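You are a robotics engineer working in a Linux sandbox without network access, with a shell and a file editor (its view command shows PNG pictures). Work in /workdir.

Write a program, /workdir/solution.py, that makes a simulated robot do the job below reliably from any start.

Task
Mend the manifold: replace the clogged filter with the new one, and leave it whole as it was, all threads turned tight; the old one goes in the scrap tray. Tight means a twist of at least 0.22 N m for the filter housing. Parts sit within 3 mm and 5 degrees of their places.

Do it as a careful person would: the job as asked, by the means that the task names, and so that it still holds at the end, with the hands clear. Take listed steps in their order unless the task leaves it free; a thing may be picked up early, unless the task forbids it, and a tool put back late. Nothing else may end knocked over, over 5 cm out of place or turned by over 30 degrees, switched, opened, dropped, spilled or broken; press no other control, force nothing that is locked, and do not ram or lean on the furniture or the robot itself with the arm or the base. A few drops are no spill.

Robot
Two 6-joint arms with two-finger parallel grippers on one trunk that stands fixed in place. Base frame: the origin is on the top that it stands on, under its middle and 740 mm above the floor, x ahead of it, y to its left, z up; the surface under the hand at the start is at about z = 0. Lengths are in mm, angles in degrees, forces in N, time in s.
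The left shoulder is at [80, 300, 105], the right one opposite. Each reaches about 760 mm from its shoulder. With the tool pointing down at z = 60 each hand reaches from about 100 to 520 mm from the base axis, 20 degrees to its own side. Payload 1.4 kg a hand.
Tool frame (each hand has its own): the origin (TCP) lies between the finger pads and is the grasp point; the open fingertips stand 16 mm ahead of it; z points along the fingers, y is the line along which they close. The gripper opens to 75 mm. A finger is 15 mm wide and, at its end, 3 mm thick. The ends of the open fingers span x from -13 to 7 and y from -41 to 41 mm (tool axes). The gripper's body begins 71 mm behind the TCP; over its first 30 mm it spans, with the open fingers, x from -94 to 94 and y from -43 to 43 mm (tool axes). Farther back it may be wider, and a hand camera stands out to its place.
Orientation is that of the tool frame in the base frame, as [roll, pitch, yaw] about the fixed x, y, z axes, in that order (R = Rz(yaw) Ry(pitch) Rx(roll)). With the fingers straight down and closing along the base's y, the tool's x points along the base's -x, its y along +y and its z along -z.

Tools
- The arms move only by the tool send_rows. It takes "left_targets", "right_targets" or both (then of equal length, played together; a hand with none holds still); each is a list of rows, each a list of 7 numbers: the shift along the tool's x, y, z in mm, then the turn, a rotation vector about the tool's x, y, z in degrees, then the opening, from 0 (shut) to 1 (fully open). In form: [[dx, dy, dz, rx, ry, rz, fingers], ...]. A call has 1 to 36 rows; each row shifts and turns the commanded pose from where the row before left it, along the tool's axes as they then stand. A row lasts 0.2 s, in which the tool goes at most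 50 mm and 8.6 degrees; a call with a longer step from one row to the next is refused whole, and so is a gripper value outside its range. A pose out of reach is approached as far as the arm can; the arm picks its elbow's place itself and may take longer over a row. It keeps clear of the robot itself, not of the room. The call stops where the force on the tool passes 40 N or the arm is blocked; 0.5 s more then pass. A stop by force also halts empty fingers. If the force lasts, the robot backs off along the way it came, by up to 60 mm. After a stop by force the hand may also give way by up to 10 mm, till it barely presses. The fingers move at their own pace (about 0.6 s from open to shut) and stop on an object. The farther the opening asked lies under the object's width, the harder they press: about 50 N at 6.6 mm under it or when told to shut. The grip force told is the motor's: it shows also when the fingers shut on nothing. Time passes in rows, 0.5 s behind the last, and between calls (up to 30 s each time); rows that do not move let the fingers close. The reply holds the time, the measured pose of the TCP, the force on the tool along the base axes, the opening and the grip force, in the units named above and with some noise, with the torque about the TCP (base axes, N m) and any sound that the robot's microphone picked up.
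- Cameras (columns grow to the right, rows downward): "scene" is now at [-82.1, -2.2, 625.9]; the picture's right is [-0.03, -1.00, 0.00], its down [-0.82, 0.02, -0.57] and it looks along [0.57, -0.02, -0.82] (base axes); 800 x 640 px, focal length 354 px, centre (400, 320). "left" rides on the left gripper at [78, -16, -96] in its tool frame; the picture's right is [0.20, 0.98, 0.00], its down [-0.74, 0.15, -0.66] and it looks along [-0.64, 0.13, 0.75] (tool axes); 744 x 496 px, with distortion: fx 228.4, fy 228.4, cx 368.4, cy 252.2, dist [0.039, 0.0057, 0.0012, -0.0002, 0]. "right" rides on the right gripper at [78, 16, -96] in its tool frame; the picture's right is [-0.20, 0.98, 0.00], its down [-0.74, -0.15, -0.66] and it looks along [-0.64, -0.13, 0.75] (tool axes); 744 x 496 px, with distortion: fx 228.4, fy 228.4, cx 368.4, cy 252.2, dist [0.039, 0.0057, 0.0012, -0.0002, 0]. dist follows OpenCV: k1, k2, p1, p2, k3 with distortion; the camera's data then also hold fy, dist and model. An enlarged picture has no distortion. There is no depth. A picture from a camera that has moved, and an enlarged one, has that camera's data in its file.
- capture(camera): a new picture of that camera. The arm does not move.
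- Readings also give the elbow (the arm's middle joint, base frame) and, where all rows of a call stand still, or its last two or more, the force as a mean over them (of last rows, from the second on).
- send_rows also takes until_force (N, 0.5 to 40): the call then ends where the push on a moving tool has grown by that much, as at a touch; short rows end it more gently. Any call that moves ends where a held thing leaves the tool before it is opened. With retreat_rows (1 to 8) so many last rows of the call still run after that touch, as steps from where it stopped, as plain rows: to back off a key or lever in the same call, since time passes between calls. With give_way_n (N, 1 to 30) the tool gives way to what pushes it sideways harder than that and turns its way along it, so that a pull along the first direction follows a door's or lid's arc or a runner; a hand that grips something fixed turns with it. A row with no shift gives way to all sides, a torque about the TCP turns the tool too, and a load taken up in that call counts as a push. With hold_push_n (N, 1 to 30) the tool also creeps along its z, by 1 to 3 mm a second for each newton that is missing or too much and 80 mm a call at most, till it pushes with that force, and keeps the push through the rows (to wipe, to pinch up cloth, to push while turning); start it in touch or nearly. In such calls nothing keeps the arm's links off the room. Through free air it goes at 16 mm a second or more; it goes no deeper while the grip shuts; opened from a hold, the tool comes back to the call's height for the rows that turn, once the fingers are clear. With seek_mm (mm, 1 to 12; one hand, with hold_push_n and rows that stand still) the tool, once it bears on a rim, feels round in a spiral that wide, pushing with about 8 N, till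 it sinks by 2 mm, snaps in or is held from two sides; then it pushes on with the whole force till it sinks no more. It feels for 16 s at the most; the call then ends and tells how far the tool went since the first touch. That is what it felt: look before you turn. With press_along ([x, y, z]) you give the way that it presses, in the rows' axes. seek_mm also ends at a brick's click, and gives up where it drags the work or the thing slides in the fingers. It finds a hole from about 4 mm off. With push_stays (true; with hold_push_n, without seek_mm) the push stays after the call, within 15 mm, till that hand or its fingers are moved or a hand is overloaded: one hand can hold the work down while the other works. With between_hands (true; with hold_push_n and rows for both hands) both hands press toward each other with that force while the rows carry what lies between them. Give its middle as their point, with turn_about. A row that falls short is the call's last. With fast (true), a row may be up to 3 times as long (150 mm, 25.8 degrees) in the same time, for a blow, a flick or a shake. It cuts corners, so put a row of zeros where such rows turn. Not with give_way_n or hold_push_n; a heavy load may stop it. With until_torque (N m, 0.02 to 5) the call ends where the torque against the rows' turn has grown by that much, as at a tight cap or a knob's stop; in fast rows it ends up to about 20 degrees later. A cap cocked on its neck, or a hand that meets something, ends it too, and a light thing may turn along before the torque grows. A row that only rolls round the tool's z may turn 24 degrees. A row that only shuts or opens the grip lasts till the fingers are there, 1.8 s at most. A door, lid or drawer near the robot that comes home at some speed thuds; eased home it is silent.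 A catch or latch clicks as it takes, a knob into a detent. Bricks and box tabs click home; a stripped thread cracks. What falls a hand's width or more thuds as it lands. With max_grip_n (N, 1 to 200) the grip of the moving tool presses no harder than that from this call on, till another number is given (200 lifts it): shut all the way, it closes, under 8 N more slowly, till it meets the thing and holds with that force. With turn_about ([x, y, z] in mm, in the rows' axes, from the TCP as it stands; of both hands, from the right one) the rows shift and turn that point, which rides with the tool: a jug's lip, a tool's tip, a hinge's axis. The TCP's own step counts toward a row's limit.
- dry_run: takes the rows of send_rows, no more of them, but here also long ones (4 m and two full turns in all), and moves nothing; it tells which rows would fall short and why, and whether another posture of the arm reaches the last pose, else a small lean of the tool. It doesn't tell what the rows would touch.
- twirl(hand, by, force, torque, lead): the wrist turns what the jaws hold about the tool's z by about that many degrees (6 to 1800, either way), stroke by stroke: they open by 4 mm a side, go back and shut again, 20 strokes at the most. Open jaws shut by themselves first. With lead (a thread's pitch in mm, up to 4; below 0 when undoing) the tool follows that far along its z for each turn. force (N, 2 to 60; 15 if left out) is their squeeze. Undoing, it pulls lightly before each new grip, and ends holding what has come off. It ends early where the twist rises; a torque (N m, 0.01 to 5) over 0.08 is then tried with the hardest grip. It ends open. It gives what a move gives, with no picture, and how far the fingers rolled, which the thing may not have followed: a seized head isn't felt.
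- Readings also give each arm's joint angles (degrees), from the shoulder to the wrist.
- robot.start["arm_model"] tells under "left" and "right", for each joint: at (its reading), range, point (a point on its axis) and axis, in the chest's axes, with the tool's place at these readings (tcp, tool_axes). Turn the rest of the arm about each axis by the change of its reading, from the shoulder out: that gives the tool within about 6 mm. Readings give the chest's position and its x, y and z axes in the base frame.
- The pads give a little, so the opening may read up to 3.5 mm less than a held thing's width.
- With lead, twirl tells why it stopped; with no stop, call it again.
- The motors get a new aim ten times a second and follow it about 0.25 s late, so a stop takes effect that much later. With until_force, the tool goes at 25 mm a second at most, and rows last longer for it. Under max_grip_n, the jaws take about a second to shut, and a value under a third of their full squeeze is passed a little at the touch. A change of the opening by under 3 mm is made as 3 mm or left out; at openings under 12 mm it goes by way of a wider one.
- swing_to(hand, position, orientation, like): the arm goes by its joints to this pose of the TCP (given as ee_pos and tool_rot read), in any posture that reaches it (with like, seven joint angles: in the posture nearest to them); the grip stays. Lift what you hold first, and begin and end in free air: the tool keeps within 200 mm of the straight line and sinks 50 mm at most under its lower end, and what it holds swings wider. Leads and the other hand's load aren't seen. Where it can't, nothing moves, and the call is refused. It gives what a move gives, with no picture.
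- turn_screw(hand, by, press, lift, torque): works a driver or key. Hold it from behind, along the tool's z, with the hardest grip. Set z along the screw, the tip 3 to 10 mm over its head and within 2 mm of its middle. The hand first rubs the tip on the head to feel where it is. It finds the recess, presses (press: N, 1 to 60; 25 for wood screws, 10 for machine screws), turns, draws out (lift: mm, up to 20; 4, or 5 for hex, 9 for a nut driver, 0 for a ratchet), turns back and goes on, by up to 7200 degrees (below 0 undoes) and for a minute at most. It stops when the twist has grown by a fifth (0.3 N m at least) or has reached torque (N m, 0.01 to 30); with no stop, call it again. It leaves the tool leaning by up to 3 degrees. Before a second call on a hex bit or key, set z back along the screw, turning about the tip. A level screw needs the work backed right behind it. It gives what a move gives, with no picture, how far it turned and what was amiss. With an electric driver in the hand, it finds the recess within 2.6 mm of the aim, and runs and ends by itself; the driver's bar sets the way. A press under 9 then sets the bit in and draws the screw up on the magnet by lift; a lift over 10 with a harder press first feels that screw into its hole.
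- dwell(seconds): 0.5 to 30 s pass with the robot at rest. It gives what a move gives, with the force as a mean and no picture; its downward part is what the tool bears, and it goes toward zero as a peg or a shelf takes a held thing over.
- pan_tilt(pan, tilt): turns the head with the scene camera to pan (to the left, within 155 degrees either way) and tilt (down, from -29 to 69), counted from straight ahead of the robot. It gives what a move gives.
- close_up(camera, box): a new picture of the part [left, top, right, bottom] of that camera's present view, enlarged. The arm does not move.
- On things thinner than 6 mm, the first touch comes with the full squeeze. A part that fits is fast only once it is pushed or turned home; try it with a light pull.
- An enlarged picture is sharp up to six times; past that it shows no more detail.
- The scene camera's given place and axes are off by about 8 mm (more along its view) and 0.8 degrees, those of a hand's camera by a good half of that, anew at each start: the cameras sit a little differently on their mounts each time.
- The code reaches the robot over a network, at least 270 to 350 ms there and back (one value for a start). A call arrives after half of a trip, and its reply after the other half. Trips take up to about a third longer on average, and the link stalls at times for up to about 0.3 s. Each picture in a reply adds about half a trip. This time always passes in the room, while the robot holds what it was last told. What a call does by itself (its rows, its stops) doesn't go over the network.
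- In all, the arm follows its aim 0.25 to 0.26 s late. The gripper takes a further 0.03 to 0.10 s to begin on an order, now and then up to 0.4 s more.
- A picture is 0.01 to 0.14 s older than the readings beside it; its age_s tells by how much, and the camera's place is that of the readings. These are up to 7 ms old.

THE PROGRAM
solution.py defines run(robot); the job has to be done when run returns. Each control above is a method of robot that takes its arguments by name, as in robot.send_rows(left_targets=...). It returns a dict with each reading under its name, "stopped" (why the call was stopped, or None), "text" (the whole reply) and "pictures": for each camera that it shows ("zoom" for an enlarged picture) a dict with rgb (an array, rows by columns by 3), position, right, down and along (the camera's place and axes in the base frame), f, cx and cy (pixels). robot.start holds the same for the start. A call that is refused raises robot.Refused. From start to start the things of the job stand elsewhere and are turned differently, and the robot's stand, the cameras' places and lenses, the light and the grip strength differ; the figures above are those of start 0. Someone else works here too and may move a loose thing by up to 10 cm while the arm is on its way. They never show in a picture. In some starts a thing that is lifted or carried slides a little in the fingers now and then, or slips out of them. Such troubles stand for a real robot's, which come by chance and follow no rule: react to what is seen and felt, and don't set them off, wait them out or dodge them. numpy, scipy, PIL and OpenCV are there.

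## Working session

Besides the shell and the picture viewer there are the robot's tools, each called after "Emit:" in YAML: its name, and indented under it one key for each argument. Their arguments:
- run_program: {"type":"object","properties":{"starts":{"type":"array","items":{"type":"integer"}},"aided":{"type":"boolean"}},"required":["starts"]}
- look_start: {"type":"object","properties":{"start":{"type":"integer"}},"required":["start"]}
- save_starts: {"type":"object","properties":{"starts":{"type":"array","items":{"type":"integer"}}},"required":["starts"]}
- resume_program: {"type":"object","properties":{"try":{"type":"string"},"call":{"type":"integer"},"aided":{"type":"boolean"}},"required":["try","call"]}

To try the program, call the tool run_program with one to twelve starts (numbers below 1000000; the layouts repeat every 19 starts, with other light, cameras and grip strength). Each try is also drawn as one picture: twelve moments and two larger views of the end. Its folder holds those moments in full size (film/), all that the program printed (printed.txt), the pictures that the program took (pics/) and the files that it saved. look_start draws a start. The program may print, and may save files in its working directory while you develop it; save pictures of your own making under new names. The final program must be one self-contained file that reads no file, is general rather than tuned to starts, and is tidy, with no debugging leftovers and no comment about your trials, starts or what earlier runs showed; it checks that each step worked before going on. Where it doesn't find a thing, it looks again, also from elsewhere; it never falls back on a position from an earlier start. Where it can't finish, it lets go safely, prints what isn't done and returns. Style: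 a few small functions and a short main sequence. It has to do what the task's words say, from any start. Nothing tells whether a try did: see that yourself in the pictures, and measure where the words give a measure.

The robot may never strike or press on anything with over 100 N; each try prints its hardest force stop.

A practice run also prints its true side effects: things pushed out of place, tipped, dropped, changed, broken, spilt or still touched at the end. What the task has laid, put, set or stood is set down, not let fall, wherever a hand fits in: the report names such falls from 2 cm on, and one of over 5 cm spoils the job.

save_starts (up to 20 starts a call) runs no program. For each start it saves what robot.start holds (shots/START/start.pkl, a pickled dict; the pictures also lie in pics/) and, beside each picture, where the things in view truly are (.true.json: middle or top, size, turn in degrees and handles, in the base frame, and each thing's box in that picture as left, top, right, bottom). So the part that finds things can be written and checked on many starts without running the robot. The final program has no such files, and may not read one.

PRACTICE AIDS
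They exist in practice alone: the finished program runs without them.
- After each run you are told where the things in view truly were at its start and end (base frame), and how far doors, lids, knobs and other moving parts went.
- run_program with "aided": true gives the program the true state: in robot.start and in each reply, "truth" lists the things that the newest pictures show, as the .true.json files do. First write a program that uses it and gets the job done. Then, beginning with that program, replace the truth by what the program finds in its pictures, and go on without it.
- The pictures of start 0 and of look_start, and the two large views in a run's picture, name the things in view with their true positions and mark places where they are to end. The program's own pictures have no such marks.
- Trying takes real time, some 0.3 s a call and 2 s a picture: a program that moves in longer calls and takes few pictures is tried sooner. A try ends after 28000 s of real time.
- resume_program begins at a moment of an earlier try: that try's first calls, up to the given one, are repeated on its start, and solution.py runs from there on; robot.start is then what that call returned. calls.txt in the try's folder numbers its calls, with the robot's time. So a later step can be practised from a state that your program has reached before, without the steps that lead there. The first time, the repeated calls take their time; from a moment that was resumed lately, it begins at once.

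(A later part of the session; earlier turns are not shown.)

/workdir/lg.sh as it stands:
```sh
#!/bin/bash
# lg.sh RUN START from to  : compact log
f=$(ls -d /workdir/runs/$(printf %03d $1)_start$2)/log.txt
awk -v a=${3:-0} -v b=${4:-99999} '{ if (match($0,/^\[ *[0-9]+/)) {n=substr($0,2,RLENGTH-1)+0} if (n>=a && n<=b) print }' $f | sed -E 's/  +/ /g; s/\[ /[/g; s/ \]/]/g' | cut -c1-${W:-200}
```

View /workdir/runs/023_start13/film.png

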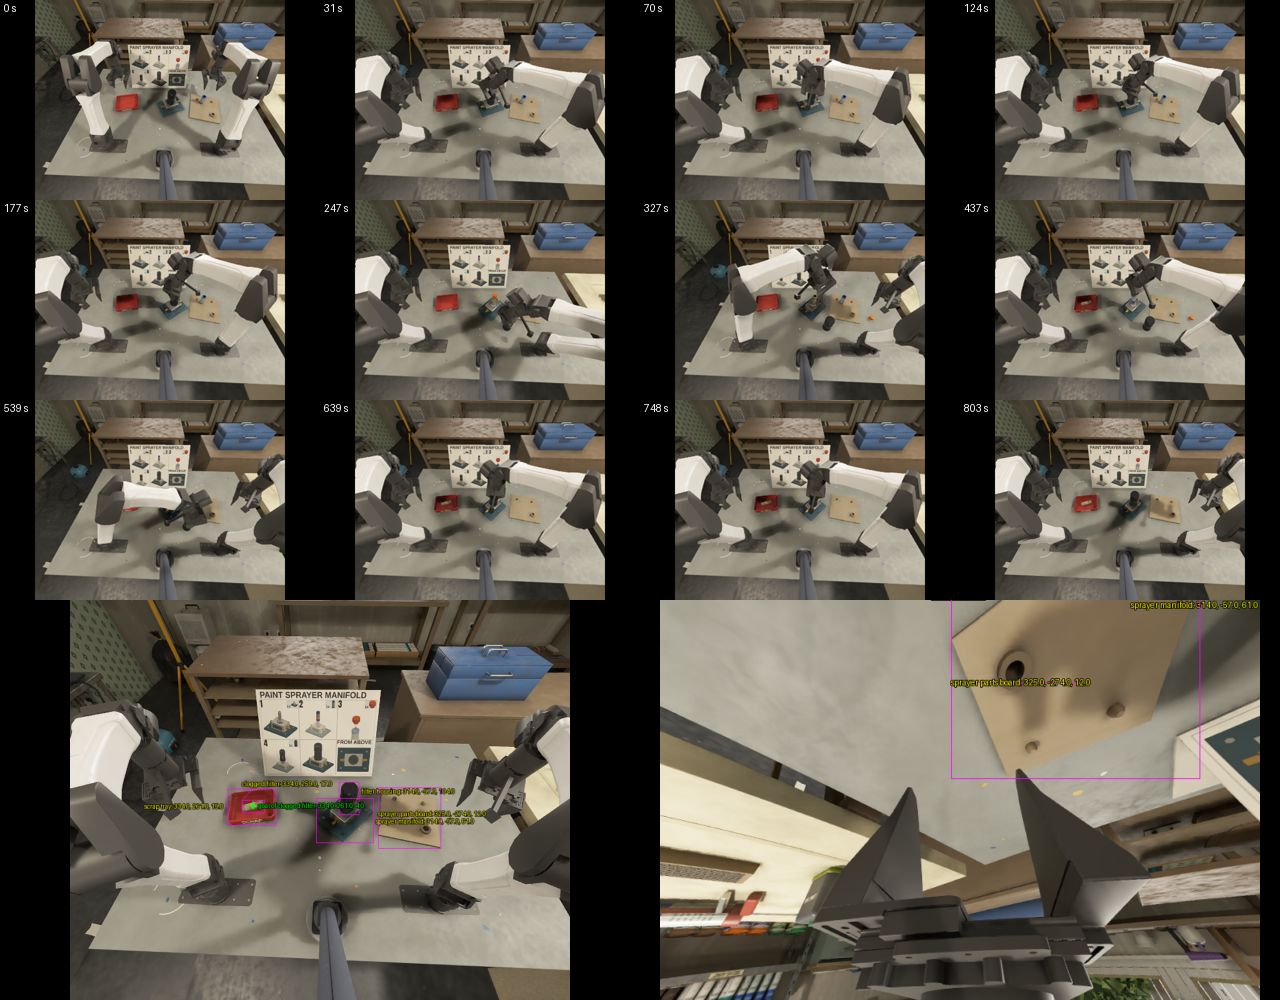

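View /workdir/runs/023_start0/film.png

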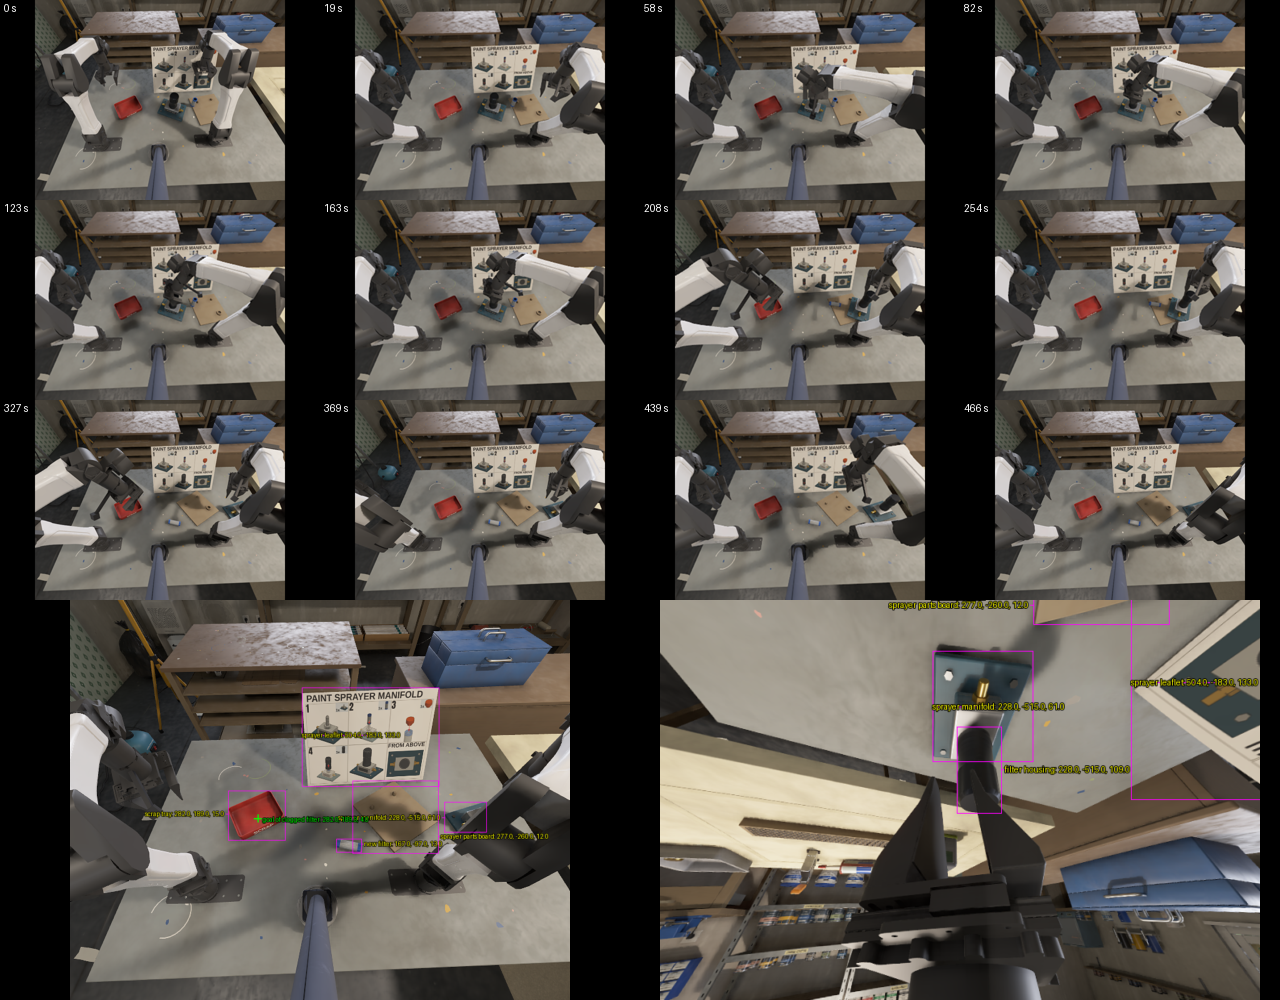

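```bash
cd /workdir && W=170 ./lg.sh 23 0 | grep -v "regrip" | head -230
```

```text
[1 0.0] T sprman[260,-93,61]y-114t0 newfil[286,-231,44]y-134t0 filhou[260,-93,104]y-114t0 scrtra[282,189,15]y-62t0
[1 0.0] fit get_ready/calibrate fing q=0.97 d=18 [397.6 295.1 113.8] moved [-7. -0.7 2.4] axis [-1.5 -0.4 -57.3]
[2 2.7] get_ready/go_over l [242.9 383.5 160.8] e [1.8 -0.9 0.8] [0.1 0. 0.2] F [1.3 1.2 1.3] Mz 0.03 w 75.0 0.0 
[3 2.7] fit get_ready/calibrate fing q=0.51 d=18 [248.5 387.4 163.3] moved [-4.8 -0.8 6.4] axis [8.9 4.3 -56.4]
[4 2.7] fit get_ready/calibrate fing q=0.74 d=18 [404.4 -295.7 113.2] moved [-4.2 -1.7 -3.6] axis [-0.7 0.9 -57.3]
[5 6.4] get_ready/go_over r [242.1 -382.2 161.] e [1. 2.4 1.1] [0.3 0.5 0.8] F [0.8 -0.6 1.2] Mz 0.07 w 75.0 0.0 
[6 6.4] fit get_ready/calibrate fing q=0.93 d=18 [251.6 -385.9 156.8] moved [-0.5 0.6 0.3] axis [8.6 -3.7 -56.5]
[6 6.4] == survey ['old', 'stopper', 'housing'] unsure None held [None, None]
[8 6.4] fit survey/find mani q=0.57 d=42 [274.8 -90.4 126.1] moved [50.8 13.6 -2.9] axis [-0.3 0.4 57.3]
[9 6.4] fit survey/find mani q=0.22 d=42 [530.9 -372.1 96.6] moved [-17.1 -0.1 -32.4] axis [-6. 6.5 56.6]
[10 6.4] fit survey/find mani q=0.11 d=42 [461. -164.4 105.] moved [1. 19.6 -24.] axis [4. 1. 57.2]
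[11 6.4] fit survey/find mani q=0.16 d=42 [583.5 560.2 139.2] moved [-32.5 16.2 10.2] axis [-6.9 -6.2 56.5]
[12 6.4] fit survey/find tray q=0.88 d=42 [300.6 195.5 3.9] moved [0.6 -0.5 -10.6] axis [1.5 1.1 57.3]
[13 6.4] fit survey/find filter q=0.91 d=42 [305.6 -230.3 34.7] moved [-26.4 21.7 -0.3] axis [-0.1 -0. -57.3]
[13 6.4] plan housing 0.9s ('right', '[271.9 -91.4 122.] z[21.9 18.4 -49.6] x[-38. -31.9 -28.6] m44', '[338.5 -483.1 71.] z[24.3 -15.2 -49.6] x[-42.1 26.3 -28.7] m53')
[14 21.6] take/close_in/go_over r [241.9 -383.1 200.2] e [0.7 1.5 -1.5] [-0. -0.3 0.4] F [-0.9 1.1 -1.7] Mz -0.01 w 75.0 0.0 
[15 24.6] take/close_in/go_over r [270.5 -93.3 210.7] e [-1.3 -2. 1.] [0.2 0. 0.1] F [-0.4 -0.1 0.2] Mz -0.03 w 75.0 0.0 
[16 25.7] take/close_in/go_over r [270.8 -92.2 204.1] e [-1. -0.9 1.1] [0.1 0.2 0.2] F [1. 0. 3.1] Mz 0.05 w 75.0 0.1 
[17 26.8] take/close_in/open r [270.7 -92.2 204.] e [-1.1 -0.9 1.] [0.1 0.2 0.2] F [1.2 0. 0.1] Mz 0.02 w 75.0 0.0 
[18 26.8] fit take/close_in/see mani q=0.64 d=35 [255.3 -77.1 137.6] moved [-17.9 13.1 8.6] axis [0.7 -4.2 57.1]
[19 30.1] take/close_in/reach r [255.9 -79.4 184.6] e [1.3 -2.5 -0.3] [-0.9 0. -0.2] F [1.9 1.2 1.7] Mz 0.02 w 75.0 0.1 
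[20 30.1] fit take/close_in/see mani q=0.64 d=12 [254.4 -77.5 138.5] moved [-0.8 -0.4 0.9] axis [0.9 -4.3 57.1]
[21 32.4] take/close_in/reach r [252.3 -77.2 131.2] e [1.1 -1.7 -0.6] [-1. -0.2 -0.1] F [0.5 1. 1.5] Mz -0.01 w 75.0 0.0 
[22 32.4] fit take/close_in/see mani q=0.60 d=6 [254.6 -80.9 138.6] moved [0.2 -3.4 0.1] axis [1. -4.3 57.1]
[23 34.3] take/close_in/reach r [251.9 -78.3 132.2] e [0.1 1.5 0.1] [-0.5 -0.1 0.1] F [0.1 1.7 -0.4] Mz -0.05 w 75.0 0.1 
[24 35.4] take/close_in/reach r [253.4 -81.6 131.7] e [0.3 1.4 0.3] [-0.1 -0. -0.] F [1.8 1. 1.3] Mz -0.01 w 75.0 0.2 
[28 43.5] set_aside/take/unscrew r [255.1 -79.9 134.7] e [2. 1.6 3.1] [0.3 -2.4 0.4] F [-4.2 1.4 0.2] Mz -0.14 w 48.6 49.4 
[32 53.6] set_aside/take/unscrew r [255.1 -78.9 135.2] e [1.9 2.6 3.3] [0.7 -2.4 0.5] F [-5.6 1.2 -0.3] Mz -0.11 w 48.1 47.0 
[36 63.2] set_aside/take/unscrew r [255.2 -80.8 134.8] e [2. 0.7 2.5] [0.3 -2.4 0.7] F [-4.2 -0.2 0.3] Mz -0.1 w 49.0 50.2 
[40 72.8] set_aside/take/unscrew r [255.4 -80. 136.] e [2.2 1.5 3.4] [0.5 -2.4 0.9] F [-5.5 0.2 0.] Mz -0.11 w 48.0 47.0 
[44 82.5] set_aside/take/unscrew r [255.2 -80.6 136.2] e [2. 1. 3.1] [0.1 -2.6 0.6] F [-4.1 -0.1 -0.4] Mz -0.06 w 49.0 49.8 
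[48 92.3] set_aside/take/unscrew r [255.2 -80.2 136.8] e [2. 1.3 3.4] [0.2 -2.6 1.] F [-4.8 2.1 0.4] Mz -0.14 w 48.0 48.2 
[52 102.1] set_aside/take/unscrew r [255.1 -80. 136.5] e [1.9 1.5 2.7] [0.4 -2.3 0.6] F [-4.3 -0.5 0.6] Mz -0.12 w 49.0 50.1 
[56 111.9] set_aside/take/unscrew r [255.2 -80.4 138.4] e [2. 1.1 4.3] [0.2 -2.7 0.7] F [-6.6 0.5 0.8] Mz -0.1 w 48.0 49.0 
[60 121.8] set_aside/take/unscrew r [255.2 -80.7 137.4] e [2. 0.8 2.8] [0.3 -2.3 0.4] F [-5.5 -0.1 -0.3] Mz -0.13 w 49.1 50.2 
[64 131.8] set_aside/take/unscrew r [255.4 -80.5 138.9] e [2.2 1.1 4.] [0.3 -2.6 0.9] F [-5. 0.7 -0.6] Mz -0.11 w 48.0 49.5 
[68 141.5] set_aside/take/unscrew r [255.3 -80.5 138.] e [2.1 1. 2.7] [0.1 -2.2 0.6] F [-5.5 0.1 0.] Mz -0.16 w 49.1 49.9 
[72 151.5] set_aside/take/unscrew r [255. -80.5 139.5] e [1.9 1.1 3.8] [0. -2.7 1.] F [-5.7 -0.4 0.3] Mz -0.12 w 48.0 49.5 
[76 159.3] set_aside/take/unscrew r [251.2 -82.3 135.8] e [-2. -0.8 -22.3] [-0.9 2.1 -1.2] F [3. -1.3 -15.5] Mz -0.02 w 49.1 49.9 
[77 162.8] set_aside/take/unscrew r [256.2 -83.2 143.3] e [3. -1.7 -14.8] [-1.9 -0.9 0.4] F [-3.2 -0.2 -11.1] Mz -0.12 w 48.8 49.4 
[78 163.8] set_aside/take/unscrew r [257.4 -83.8 144.2] e [4.2 -2.3 -25.9] [-2.9 -0.1 0.5] F [-2.1 0.7 -18.] Mz -0.04 w 49.0 48.9 
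[79 166.1] set_aside/take/reach r [233.8 -95.4 155.6] e [-15.2 -16.2 -55.8] [-9.5 9.6 0.3] F [0.1 0.3 -24.2] Mz 0.04 w 48.0 45.6 
[80 167.8] set_aside/take/reach r [243.2 -88.8 170.5] e [-25.2 -23.5 -70.9] [-12.9 12.8 0.4] F [1.7 3.7 -20.7] Mz 0.01 w 48.0 44.9 
[81 169.0] set_aside/take/reach r [249.5 -84.9 175.] e [-28.9 -26.8 -81.4] [-14.6 14.6 0.1] F [1.6 3.3 -21.1] Mz -0.02 w 48.0 45.1 
[82 170.1] set_aside/take/reach r [251.3 -84.2 176.3] e [-30.9 -29.5 -90.6] [-16.1 15.6 0.1] F [-0.1 0.8 -24.5] Mz -0.03 w 48.0 45.3 
[83 171.2] set_aside/take/reach r [253.2 -82.4 178.8] e [-30.8 -30.4 -97.4] [-16.9 16.1 0.3] F [-1.2 -0.4 -25.7] Mz 0.01 w 48.0 45.0 
[84 172.2] set_aside/take/reach r [255. -80.2 184.4] e [-29. -29. -98.5] [-17. 15.9 0.4] F [-0.1 0.1 -25.3] Mz 0.03 w 48.0 45.2 
[85 174.1] set_aside/take/reach r [258.4 -77.1 252.] e [-23.8 -24.6 -86.1] [-15.7 14.6 0.4] F [-1.6 -1.2 -26.7] Mz 0.02 w 48.0 44.7 
[86 175.4] set_aside/take/reach r [255.8 -79.6 243.9] e [-21.1 -22.7 -81.8] [-15.4 14.4 0.5] F [-0.5 0. -24.3] Mz 0.03 w 48.0 45.4 
[87 176.6] set_aside/take/reach r [254.6 -79.9 238.2] e [-19.7 -21.1 -83.1] [-15.6 14.6 0.4] F [0.6 0.6 -24.] Mz 0.01 w 48.0 45.0 
[88 176.6] T sprman[258,-90,148]y-137t3 filhou[257,-92,197]y-62t3
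[88 176.6] fit take/see_held/see sto/hou q=0.44 d=5 [255.5 -77. 211.7] moved [0.2 0.5 -7.4] axis [-1.6 -6. 57.]
[88 176.6] fit take/see_held/see sto/hou q=0.31 d=15 [258. -73.2 214.] moved [2.8 4.2 -5.2] axis [9.9 1. 56.4]
[88 176.6] !! Looking again: the housing is not where it was.
[88 176.6] == survey ['old', 'stopper'] unsure housing held [None, 'housing']
[89 181.1] survey/clear_hands/go_over r [247.8 -387.5 176.6] e [6.7 -2.9 -25.2] [1.8 2.9 -0.4] F [0.1 1.2 -24.5] Mz -0.08 w 48.1 45.8 
[90 182.4] survey/clear_hands/go_over r [251.1 -387.9 173.3] e [9.9 -3.3 13.3] [-1. -4. -0.1] F [2.6 -1.7 10.] Mz -0.09 w 48.1 45.5 
[91 182.4] T sprman[243,-386,78]y152t2 newfil[286,-244,22]y168t90 filhou[244,-385,126]y-129t2
[92 182.4] fit survey/find mani q=0.02 d=42 [266.9 -75.6 124.4] moved [-6.3 14.6 -4.6] axis [0. 0.4 57.3]
[93 182.4] fit survey/find mani q=0.39 d=42 [264.7 -381.6 144.7] moved [20.7 -33.6 15.7] axis [2.3 1.9 57.2]
[94 182.4] T newfil[286,-243,22]y168t90
[94 182.4] fit survey/find mani q=0.21 d=42 [535.8 -355. 122.2] moved [-12.2 21. -6.8] axis [-2.6 0.8 57.2]
[95 182.4] fit survey/find mani q=0.16 d=42 [468.1 -219.8 153.] moved [8.1 -43.8 24.] axis [-7. -4.6 56.7]
[96 182.4] fit survey/find mani q=0.15 d=42 [588.2 578.3 111.5] moved [-27.8 30.3 -17.5] axis [-9.8 -8.5 55.8]
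[97 194.1] candidates/views/go_over l [240. 383.2 200.4] e [-1.1 -1.2 -1.3] [0.2 0.1 0.2] F [-1.9 -0.7 -1.8] Mz -0.01 w 75.0 0.0 
[98 197.2] candidates/views/go_over l [189.3 147.8 205.3] e [0.9 1.1 0.3] [0.2 0.3 -0.3] F [1.5 -0.4 1.7] Mz -0.01 w 75.0 0.2 
[100 197.2] fit survey/find mani q=0.02 d=42 [260.6 -73.6 120.1] moved [-12.5 16.7 -8.9] axis [0.2 0.1 57.3]
[101 197.2] fit survey/find mani q=0.39 d=42 [265. -381.8 144.5] moved [21. -33.8 15.5] axis [2.8 1.6 57.2]
[102 197.2] fit survey/find mani q=0.21 d=42 [534.4 -353.6 125.] moved [-13.6 22.4 -4.] axis [-1.8 0.2 57.3]
[103 197.2] fit survey/find mani q=0.16 d=42 [469.2 -220.6 152.4] moved [9.2 -44.6 23.4] axis [-6.4 -4.9 56.7]
[104 197.2] fit survey/find mani q=0.14 d=42 [440. 586.6 127.3] moved [-4. 34.6 -1.7] axis [-6.4 6.6 56.6]
[106 197.2] fit survey/find mani q=0.13 d=42 [294.2 -82.3 169.] moved [21. 8. 40.] axis [13.5 -17.1 53.]
[107 197.2] T sprman[243,-386,78]y151t2
[107 197.2] fit survey/find mani q=0.32 d=42 [224.6 -383.9 127.9] moved [-3.4 -55.9 -1.1] axis [3.3 -0.9 57.2]
[108 197.2] T sprman[242,-386,78]y151t2
[108 197.2] fit survey/find mani q=0.18 d=42 [498. -445.8 132.] moved [-34. 26.2 3.] axis [3. -3.1 57.1]
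[109 197.2] fit survey/find mani q=0.23 d=42 [427.9 -208.8 155.1] moved [7.9 -32.8 26.1] axis [-6.5 -0.9 56.9]
[110 218.8] candidates/views/go_over l [257. 265.5 205.1] e [0.2 0.3 0.1] [0.1 -0.1 0.3] F [-0.7 -1.6 0.3] Mz 0.06 w 75.0 0.0 
[112 218.8] T newfil[286,-243,22]y167t90
[112 218.8] fit survey/find mani q=0.02 d=42 [266.8 -77. 124.5] moved [-6.4 13.2 -4.5] axis [-0.1 -0.2 57.3]
[113 218.8] fit survey/find mani q=0.38 d=42 [264.7 -381.6 144.5] moved [24.7 -33.6 15.5] axis [3. 1.5 57.2]
[114 218.8] fit survey/find mani q=0.21 d=42 [534.5 -353.8 124.8] moved [-13.5 22.2 -4.2] axis [-1.8 0.2 57.3]
[115 218.8] fit survey/find mani q=0.16 d=42 [469.7 -220.5 151.8] moved [9.7 -44.5 22.8] axis [-6.5 -4.8 56.7]
[116 218.8] fit survey/find mani q=0.07 d=42 [538.7 665.8 134.6] moved [6.7 29.8 5.6] axis [4.1 2. 57.1]
[117 218.8] T sprman[242,-385,78]y151t2
[118 218.8] fit survey/find mani q=0.12 d=42 [290.5 -81.8 176.6] moved [17.3 8.5 47.6] axis [-3.7 -9.3 56.4]
[119 218.8] fit survey/find mani q=0.24 d=42 [424.3 -220.4 158.] moved [8.3 -16.4 29.] axis [-5.1 3.9 56.9]
[120 218.8] T newfil[285,-243,22]y167t90
[120 218.8] fit survey/find mani q=0.17 d=42 [483.3 584.3 105.9] moved [-12.7 -7.7 -23.1] axis [3.3 0.6 57.2]
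[121 238.7] candidates/views/go_over l [173.4 461.3 203.8] e [-1.2 -2.4 -1.2] [-0.3 0.1 0.4] F [0.7 -0.3 -1.3] Mz 0.02 w 75.0 0.1 
[122 238.7] T filhou[244,-384,126]y-129t2
[123 238.7] fit survey/find mani q=0.02 d=42 [262.7 -72.8 120.9] moved [-10.5 17.4 -8.1] axis [1.2 0.4 57.3]
[124 238.7] fit survey/find mani q=0.38 d=42 [264.5 -381.3 144.5] moved [24.5 -33.3 15.5] axis [3.2 1.4 57.2]
[125 238.7] fit survey/find mani q=0.21 d=42 [534.6 -353.8 124.6] moved [-13.4 18.2 -4.4] axis [-1.9 0.4 57.3]
[126 238.7] fit survey/find mani q=0.16 d=42 [467.7 -219.4 152.9] moved [7.7 -43.4 23.9] axis [-7.5 -4.2 56.7]
[127 238.7] fit survey/find mani q=0.12 d=42 [532. 577. 130.7] moved [-0. 5. 1.7] axis [-2.7 0.2 57.2]
[129 238.7] fit survey/find mani q=0.00 d=42 [273.2 -90.3 129.] moved [0. 0. 0.] axis [0. -0. 57.3]
[130 238.7] T filhou[243,-384,126]y-129t2
[130 238.7] fit survey/find mani q=0.07 d=42 [483.1 607.8 157.2] moved [7.1 -28.2 28.2] axis [-6.5 -6.8 56.5]
[131 254.4] views/go_over/go_over l [240.5 384.2 162.6] e [-0.7 -0.2 2.7] [-0.1 -0.6 -0.2] F [-1.4 -0.4 -0.2] Mz -0.01 w 75.0 0.1 
[132 255.8] candidates/views/go_over r [250.1 -385.6 174.9] e [8.9 -1. -26.9] [2. 1.9 -0.2] F [-1.7 -0.1 -25.2] Mz 0.03 w 48.1 45.6 
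[133 258.8] candidates/views/go_over r [185. -142. 203.9] e [-3.5 4.9 -33.9] [-4.4 6.2 -0.4] F [1.1 0.1 -25.2] Mz 0.0 w 48.1 45.2 
[134 260.1] candidates/views/go_over r [178.8 -146.8 184.2] e [-9.7 0.1 -20.8] [-3.3 5.7 -0.1] F [1.4 2.6 -15.] Mz 0.0 w 48.1 45.7 
[135 260.1] T sprman[188,-160,84]y-148t4 newfil[167,-97,13]y-14t90 filhou[186,-161,133]y-54t4
[136 260.1] T newfil[166,-97,13]y-14t90
[136 260.1] fit survey/find mani q=0.07 d=42 [251.2 -127.1 119.5] moved [-21.9 -36.8 -9.5] axis [0.5 3. 57.2]
[137 260.1] T filhou[185,-161,133]y-54t4
[137 260.1] fit survey/find mani q=0.13 d=42 [197.7 -117.4 104.8] moved [-18.3 -9.4 -24.2] axis [1.9 3.9 57.1]
[138 260.1] fit survey/find mani q=0.11 d=42 [476.4 -367.9 118.2] moved [8.4 -7.9 -10.8] axis [4.3 -4.6 56.9]
[139 260.1] fit survey/find mani q=0.16 d=42 [592.8 582.2 104.8] moved [-23.2 34.2 -24.2] axis [-10.8 -9.3 55.5]
[141 260.1] fit survey/find mani q=0.10 d=42 [282.7 -81.7 171.8] moved [9.5 8.5 42.8] axis [3.1 -3.9 57.1]
[142 260.1] fit survey/find mani q=0.24 d=42 [560.3 -322.3 137.8] moved [-19.7 1.7 8.8] axis [-0. -0.6 57.3]
[143 260.1] fit survey/find mani q=0.19 d=42 [167.6 -124.3 117.6] moved [-12.4 -56.3 -11.4] axis [-5. -2.1 57.]
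[144 260.1] fit survey/find mani q=0.24 d=42 [454. -277.2 150.1] moved [26. 6.8 21.1] axis [-0.7 1.2 57.3]
[145 281.1] candidates/views/go_over r [179.8 -146.3 213.6] e [-8.7 0.6 -27.1] [-3.4 5.7 0.] F [-1.1 -1.2 -25.9] Mz -0.01 w 48.1 45.2 
[146 283.2] candidates/views/go_over r [252.5 -263.1 212.] e [-4.3 2.2 -28.7] [-0.1 7. 0.5] F [-1.7 0. -26.6] Mz 0.01 w 48.1 45.2 
[147 284.4] candidates/views/go_over r [251.8 -263. 176.3] e [-5. 2.3 -28.7] [-0.2 7.7 0.4] F [2.9 0.7 -21.7] Mz 0.03 w 48.1 45.7 
[148 284.4] T sprman[250,-273,77]y173t3 newfil[167,-97,13]y-14t90 filhou[248,-271,126]y-93t3
[149 284.4] fit survey/find mani q=0.06 d=42 [255.8 -60.1 108.] moved [-17.3 30.2 -21.] axis [4.4 4.8 56.9]
[150 284.4] T sprman[249,-273,77]y173t3
[150 284.4] fit survey/find mani q=0.45 d=42 [265.9 -268.6 138.4] moved [25.9 -28.6 9.4] axis [-2.4 3. 57.2]
[151 284.4] fit survey/find mani q=0.14 d=42 [483.6 -242.8 133.3] moved [7.6 37.2 4.3] axis [-1.4 0.7 57.3]
[152 284.4] T filhou[247,-271,126]y-93t3
[152 284.4] fit survey/find mani q=0.17 d=42 [471.6 -186.2 122.5] moved [11.6 -2.2 -6.5] axis [2.3 1.8 57.2]
[153 284.4] fit survey/find mani q=0.16 d=42 [592.9 582.4 104.4] moved [-23.1 34.4 -24.6] axis [-11. -9.3 55.5]
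[154 284.4] fit survey/find tray q=0.80 d=42 [300.4 195.3 4.4] moved [6.3 3.2 -10.1] axis [1.8 1.2 57.3]
[155 284.4] fit survey/find filter q=0.13 d=42 [305.5 -217.6 34.4] moved [0.1 12.6 -0.6] axis [5.4 -5. 56.8]
[156 284.4] fit survey/find filter q=0.20 d=42 [328. -252.3 26.9] moved [20. -40.3 -8.1] axis [12.1 56. 2.4]
[157 284.4] fit survey/find filter q=0.21 d=42 [322. -249.1 35.2] moved [22. 26.9 0.2] axis [-13.3 -55.7 -0.9]
[158 284.4] fit survey/find filter q=0.12 d=42 [541.3 287.5 25.3] moved [17.3 -24.5 -9.7] axis [-53.7 19.8 -2.7]
[159 284.4] fit survey/find filter q=0.10 d=42 [-11.7 405.8 11.7] moved [-3.7 37.8 -23.3] axis [-13.8 55.5 3.8]
[160 284.4] T filhou[247,-271,125]y-93t3
[160 284.4] fit survey/find filter q=0.48 d=42 [-4. 0.8 31.] moved [-20. -7.2 -4.] axis [-0.1 -57.1 4.8]
[161 284.4] fit survey/find filter q=0.07 d=42 [314.7 -436.2 32.8] moved [26.7 31.8 -2.2] axis [12.1 -56. -1.7]
[161 284.4] plan housing 0.2s ('right', False, False)
[162 303.5] set_aside/set_down/go_over r [251.4 -262.2 213.4] e [-5.4 3.1 -27.3] [0.1 6.7 0.3] F [-1.3 0.2 -25.4] Mz 0.03 w 48.0 45.5 
[163 306.4] set_aside/set_down/go_over r [231.8 -523.4 219.8] e [-7.1 11.4 -44.9] [9.1 6.5 0.2] F [-2.7 2.2 -27.7] Mz -0.04 w 48.0 45.1 
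[164 307.7] set_aside/set_down/go_over r [238.4 -533.3 212.8] e [-0.5 1.5 91.6] [0.3 -0.3 0.2] F [-0.4 -0.9 0.3] Mz 0.04 w 0.0 38.2 ['stopped in row 3 (right hand): the h
[164 307.7] !! Looking again: the housing slipped out of the fingers.
[164 307.7] == survey ['old', 'stopper'] unsure housing held [None, None]
[165 308.9] survey/clear_hands/open r [238.1 -533.4 212.7] e [-0.3 -0.1 -0.1] [0.1 0.1 -0.1] F [0.5 -0.3 0.4] Mz 0.01 w 26.0 0.1 
[166 310.8] survey/clear_hands/go_over r [243.3 -388.3 161.] e [2.2 -3.6 1.] [-0.4 -0.1 -0.7] F [1.8 -0.3 0.3] Mz 0.0 w 26.0 0.1 
[167 310.8] T sprman[228,-515,61]y106t0 filhou[228,-515,109]y-160t0
[168 310.8] fit survey/find mani q=0.06 d=42 [291.7 -243.9 158.3] moved [22.5 28.3 21.3] axis [-7.3 5.3 56.6]
[169 310.8] fit survey/find mani q=0.12 d=42 [252.3 -479.3 96.4] moved [0.3 -35.3 -32.6] axis [3.2 -6. 56.9]
[170 310.8] fit survey/find mani q=0.21 d=42 [536.3 -353.6 125.2] moved [-15.7 22.4 -3.8] axis [-1.8 0. 57.3]
[171 310.8] fit survey/find mani q=0.16 d=42 [470.7 -220.6 152.7] moved [10.7 -40.6 23.7] axis [-6.2 -5.1 56.7]
[172 310.8] fit survey/find mani q=0.16 d=42 [591.9 581.7 105.6] moved [-24.1 33.7 -23.4] axis [-11.3 -9.1 55.4]
[173 322.2] candidates/views/go_over l [238.9 383.9 200.6] e [-2.2 -0.5 -1.1] [-0.2 -0.2 -0.2] F [-0.7 -0.8 -1.3] Mz -0.01 w 75.0 0.0 
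[174 325.3] candidates/views/go_over l [187.2 146.7 212.2] e [-1.3 0. 2.4] [0. 0.1 -0.4] F [0.1 0.3 0.3] Mz -0.06 w 75.0 0.1 
[175 326.3] candidates/views/go_over l [186.9 146.2 207.9] e [-1.6 -0.5 2.9] [0.1 0.2 -0.4] F [1.5 -0.1 0.8] Mz -0.01 w 75.0 0.0 
[177 326.3] fit survey/find mani q=0.06 d=42 [299.2 -253.1 150.2] moved [30. 19.2 13.2] axis [-7.2 4.1 56.7]
[178 326.3] fit survey/find mani q=0.11 d=42 [250. -475.2 101.2] moved [-2. -31.2 -27.8] axis [3.3 -5.1 57.]
[179 326.3] fit survey/find mani q=0.21 d=42 [536.2 -353.5 125.3] moved [-15.8 22.5 -3.7] axis [-1.8 0.1 57.3]
[180 326.3] fit survey/find mani q=0.16 d=42 [470.2 -219.5 152.1] moved [10.2 -39.5 23.1] axis [-7. -4.6 56.7]
[181 326.3] fit survey/find mani q=0.14 d=42 [429.1 579.3 129.9] moved [-14.9 27.3 0.9] axis [-10. 2.8 56.4]
[183 326.3] fit survey/find mani q=0.08 d=42 [253.1 -285.3 132.3] moved [-16. -13. -4.7] axis [-9.7 2.6 56.4]
[184 326.3] fit survey/find mani q=0.20 d=42 [185.4 -453.7 136.5] moved [-14.6 -57.7 7.5] axis [-0.6 1. 57.3]
[185 326.3] fit survey/find mani q=0.20 d=42 [541.5 -448. 131.6] moved [9.5 16. 2.6] axis [3.3 0.8 57.2]
[186 326.3] fit survey/find mani q=0.21 d=42 [426.9 -205.2 157.7] moved [6.9 -25.2 28.7] axis [-4.2 1.2 57.1]
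[187 346.1] candidates/views/go_over l [186.4 146.5 207.4] e [-2.1 -0.2 -1.4] [0.2 0.3 -0.4] F [0.9 0.3 -0.7] Mz -0.06 w 75.0 0.1 
[188 348.2] candidates/views/go_over l [257.4 264.5 208.8] e [0.5 -0.7 0.] [0.1 -0.2 -0.1] F [0.6 -0.5 0.1] Mz 0.07 w 75.0 0.0 
[189 349.3] candidates/views/go_over l [256.1 264.5 207.5] e [-0.8 -0.7 2.5] [-0.2 -0.1 0.] F [0.1 -0.5 1.2] Mz -0.03 w 75.0 0.1 
[191 349.3] fit survey/find mani q=0.07 d=42 [290.7 -246. 161.5] moved [21.6 26.2 24.5] axis [-13.6 3. 55.6]
[192 349.3] fit survey/find mani q=0.13 d=42 [257.2 -489.7 92.] moved [5.2 -45.7 -37.] axis [6.1 -13.2 55.4]
[193 349.3] fit survey/find mani q=0.21 d=42 [536.7 -353.9 124.4] moved [-15.3 22.1 -4.6] axis [-2. 0.2 57.3]
[194 349.3] fit survey/find mani q=0.17 d=42 [470.8 -220.5 152.5] moved [10.8 -40.5 23.5] axis [-6.2 -5. 56.7]
[195 349.3] fit survey/find mani q=0.08 d=42 [533.3 646.3 133.8] moved [5.3 10.3 4.8] axis [-4.5 -2.2 57.1]
[197 349.3] fit survey/find mani q=0.00 d=42 [269.2 -272.2 137.] moved [0. 0. 0.] axis [0. 0. 57.3]
[198 349.3] fit survey/find mani q=0.22 d=42 [419.6 -210.1 164.3] moved [3.6 -2.1 35.3] axis [-3.7 2.5 57.1]
[199 349.3] fit survey/find mani q=0.17 d=42 [478.8 580. 110.4] moved [-17.2 -12. -18.6] axis [3.3 0.6 57.2]
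[200 368.6] candidates/views/go_over l [173.1 462.1 205.3] e [-1.5 -1.6 0.3] [-0.2 -0.2 0.2] F [0.1 -1.1 0.1] Mz 0.03 w 75.0 0.0 
[202 368.6] fit survey/find mani q=0.06 d=42 [299.2 -240.3 163.6] moved [30. 31.9 26.6] axis [-8.8 3.6 56.5]
[203 368.6] fit survey/find mani q=0.13 d=42 [257.6 -489.8 92.] moved [5.6 -45.8 -37.] axis [6.3 -13.1 55.4]
[204 368.6] fit survey/find mani q=0.20 d=42 [536. -354.4 125.7] moved [-16. 17.6 -3.3] axis [-1.6 -0.6 57.3]
[205 368.6] fit survey/find mani q=0.17 d=42 [471. -220.7 152.7] moved [11. -40.7 23.7] axis [-6. -5.1 56.8]
[206 368.6] fit survey/find mani q=0.11 d=42 [529.5 572.8 134.] moved [5.5 0.8 5.] axis [1.5 -0.9 57.3]
[208 368.6] fit survey/find mani q=0.00 d=42 [269.2 -272.2 137.] moved [0. 0. 0.] axis [0. 0. 57.3]
[209 368.6] fit survey/find mani q=0.09 d=42 [516.2 625.3 151.9] moved [40.2 -10.7 22.9] axis [-6. -4.1 56.8]
[210 384.7] views/go_over/go_over l [240.4 384.6 163.6] e [-0.7 0.1 3.6] [-0.1 -0.6 -0.5] F [0. 1.2 0.9] Mz -0.01 w 75.0 0.1 
[211 386.0] candidates/views/go_over r [240.2 -385.8 200.1] e [-0.9 -1.2 -1.6] [-0.2 0.1 -0.5] F [-1.9 0.4 -2.6] Mz -0.03 w 26.0 0.1 
[212 389.1] candidates/views/go_over r [188.1 -147.8 209.6] e [-0.4 -0.9 -0.1] [-0.3 0.7 -0.7] F [0.8 0.5 0.6] Mz -0.03 w 26.0 0.0 
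[213 390.1] candidates/views/go_over r [187.6 -146.8 205.8] e [-0.9 0.1 0.8] [-0.4 0.8 -0.4] F [1.7 0.7 1.8] Mz 0.02 w 26.0 0.0 
[215 390.1] fit survey/find mani q=0.06 d=42 [255. -318.3 133.9] moved [-14.1 -46.1 -3.1] axis [-8.2 -1.7 56.7]
[216 390.1] fit survey/find mani q=0.14 d=42 [236.8 -471.3 120.9] moved [-7.2 -23.3 -8.1] axis [0.7 -2.7 57.2]
[217 390.1] fit survey/find mani q=0.10 d=42 [488.1 -362.8 132.9] moved [12.1 9.2 3.9] axis [0.2 13.6 55.7]
[218 390.1] fit survey/find mani q=0.16 d=42 [588.2 578.4 111.3] moved [-27.8 30.4 -17.7] axis [-10. -8.5 55.8]
[220 390.1] fit survey/find mani q=0.18 d=42 [259.2 -292.5 158.2] moved [-10. -20.2 21.2] axis [-1.8 7.3 56.8]
[221 390.1] fit survey/find mani q=0.25 d=42 [555.4 -316. 138.7] moved [-4.6 8. 9.7] axis [3.8 -0.7 57.2]
[222 390.1] fit survey/find mani q=0.25 d=42 [456.4 -274.3 148.8] moved [28.4 -6.3 19.8] axis [1. 0.7 57.3]
[223 390.1] fit survey/find mani q=0.07 d=42 [219.6 133.9 106.8] moved [-0.4 17.9 -22.2] axis [-2.4 -3.2 57.2]
[224 411.7] candidates/views/go_over r [188.3 -146.7 205.8] e [-0.2 0.2 -3.] [-0.4 0.7 -0.4] F [-0.3 -0.9 -2.8] Mz -0.03 w 26.0 0.1 
[225 413.8] candidates/views/go_over r [255. -264.1 205.2] e [-1.9 1.2 -3.6] [-0.2 0.8 1.] F [-0.7 -0.1 -1.] Mz -0.02 w 26.0 0.1 
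[226 414.8] candidates/views/go_over r [255.7 -265.2 205.1] e [-1.2 0.1 0.1] [-0.2 0.6 0.5] F [0.7 0.8 0.7] Mz 0.01 w 26.0 0.1 
[228 414.8] fit survey/find mani q=0.06 d=42 [298.5 -251.4 156.9] moved [29.4 20.8 19.9] axis [-5.7 2.5 57.]
[229 414.8] fit survey/find mani q=0.22 d=42 [236. -476.1 128.2] moved [-8. -28.1 -0.8] axis [-0.2 1.5 57.3]
[230 414.8] fit survey/find mani q=0.16 d=42 [496.6 -281.4 148.2] moved [28.6 14.6 19.2] axis [0.9 -0.5 57.3]
[231 414.8] fit survey/find mani q=0.19 d=42 [481.4 -214.9 178.4] moved [21.4 -30.9 49.4] axis [5.6 0.1 57.]
[232 414.8] fit survey/find mani q=0.16 d=42 [595.6 585.2 113.9] moved [-20.4 37.2 -15.1] axis [-5. -3.9 56.9]
[234 414.8] fit survey/find mani q=0.08 d=42 [283. -281.2 166.7] moved [13.8 -8.9 29.7] axis [-3. 0.2 57.2]
[235 414.8] fit survey/find mani q=0.14 d=42 [627.9 -249.2 113.5] moved [11.9 14.8 -15.5] axis [4.9 3.3 57.]
[236 414.8] fit survey/find mani q=0.16 d=42 [244.8 -453.5 78.8] moved [-11.2 -21.5 -50.2] axis [1. 0.2 57.3]
[237 414.8] fit survey/find mani q=0.25 d=42 [465.2 -289.9 172.3] moved [5.2 -1.9 43.3] axis [2.1 -2.7 57.2]
[238 414.8] fit survey/find mani q=0.18 d=42 [449.8 -165.6 153.7] moved [-14.2 -1.6 24.7] axis [2.1 5.6 57.]
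[239 414.8] fit survey/find mani q=0.10 d=42 [437.8 183.5 121.3] moved [-10.2 -16.5 -7.7] axis [7.6 0.5 56.8]
[240 414.8] fit survey/find mani q=0.08 d=42 [626.1 213.9 146.7] moved [10.1 -26.1 17.7] axis [-0. 1.8 57.3]
[241 444.8] candidates/views/go_over r [256.1 -265.7 206.3] e [-0.8 -0.4 -2.5] [-0.1 0.4 0.2] F [-1.7 0.4 -1.4] Mz 0.02 w 26.0 0.1 
[242 447.5] candidates/views/go_over r [178.4 -466.2 210.2] e [3.8 -2.2 1.4] [-0.6 -0.2 0.6] F [1.3 -0.5 1.3] Mz 0.01 w 26.0 0.1 
[243 448.5] candidates/views/go_over r [175.5 -464.6 205.5] e [0.9 -0.6 0.5] [0.1 0.3 0.3] F [0.3 -0.6 1.4] Mz -0.02 w 26.0 0.0 
[245 448.5] fit survey/find mani q=0.06 d=42 [292.8 -244.4 157.3] moved [23.6 27.9 20.3] axis [-7.3 6. 56.5]
[246 448.5] fit survey/find mani q=0.10 d=42 [248.8 -457.7 106.8] moved [-11.2 -13.7 -22.2] axis [1.3 11.1 56.2]
[247 448.5] fit survey/find mani q=0.21 d=42 [536.1 -353.4 125.4] moved [-15.9 22.6 -3.6] axis [-1.7 0.1 57.3]
[248 448.5] fit survey/find mani q=0.16 d=42 [431.8 -194.6 119.8] moved [-28.2 -14.6 -9.2] axis [-12.7 7.3 55.4]
[249 448.5] fit survey/find mani q=0.15 d=42 [594.1 583.8 107.5] moved [-21.9 35.8 -21.5] axis [-9.5 -7.3 56.]
[251 448.5] fit survey/find mani q=0.00 d=42 [269.2 -272.2 137.] moved [0. 0. 0.] axis [0. 0. 57.3]
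[252 448.5] fit survey/find mani q=0.22 d=42 [233.5 -475. 140.1] moved [-18.5 -11. 11.1] axis [2.7 1.8 57.2]
[253 448.5] fit survey/find mani q=0.40 d=42 [523.4 -336.3 143.] moved [27.4 23.7 14.] axis [7.4 3.3 56.7]
[254 448.5] fit survey/find mani q=0.27 d=42 [562.4 -370.4 105.2] moved [-53.6 5.6 -23.8] axis [-6.1 -6.6 56.6]
[254 448.5] !! Not done: the manifold is not to be seen.
```

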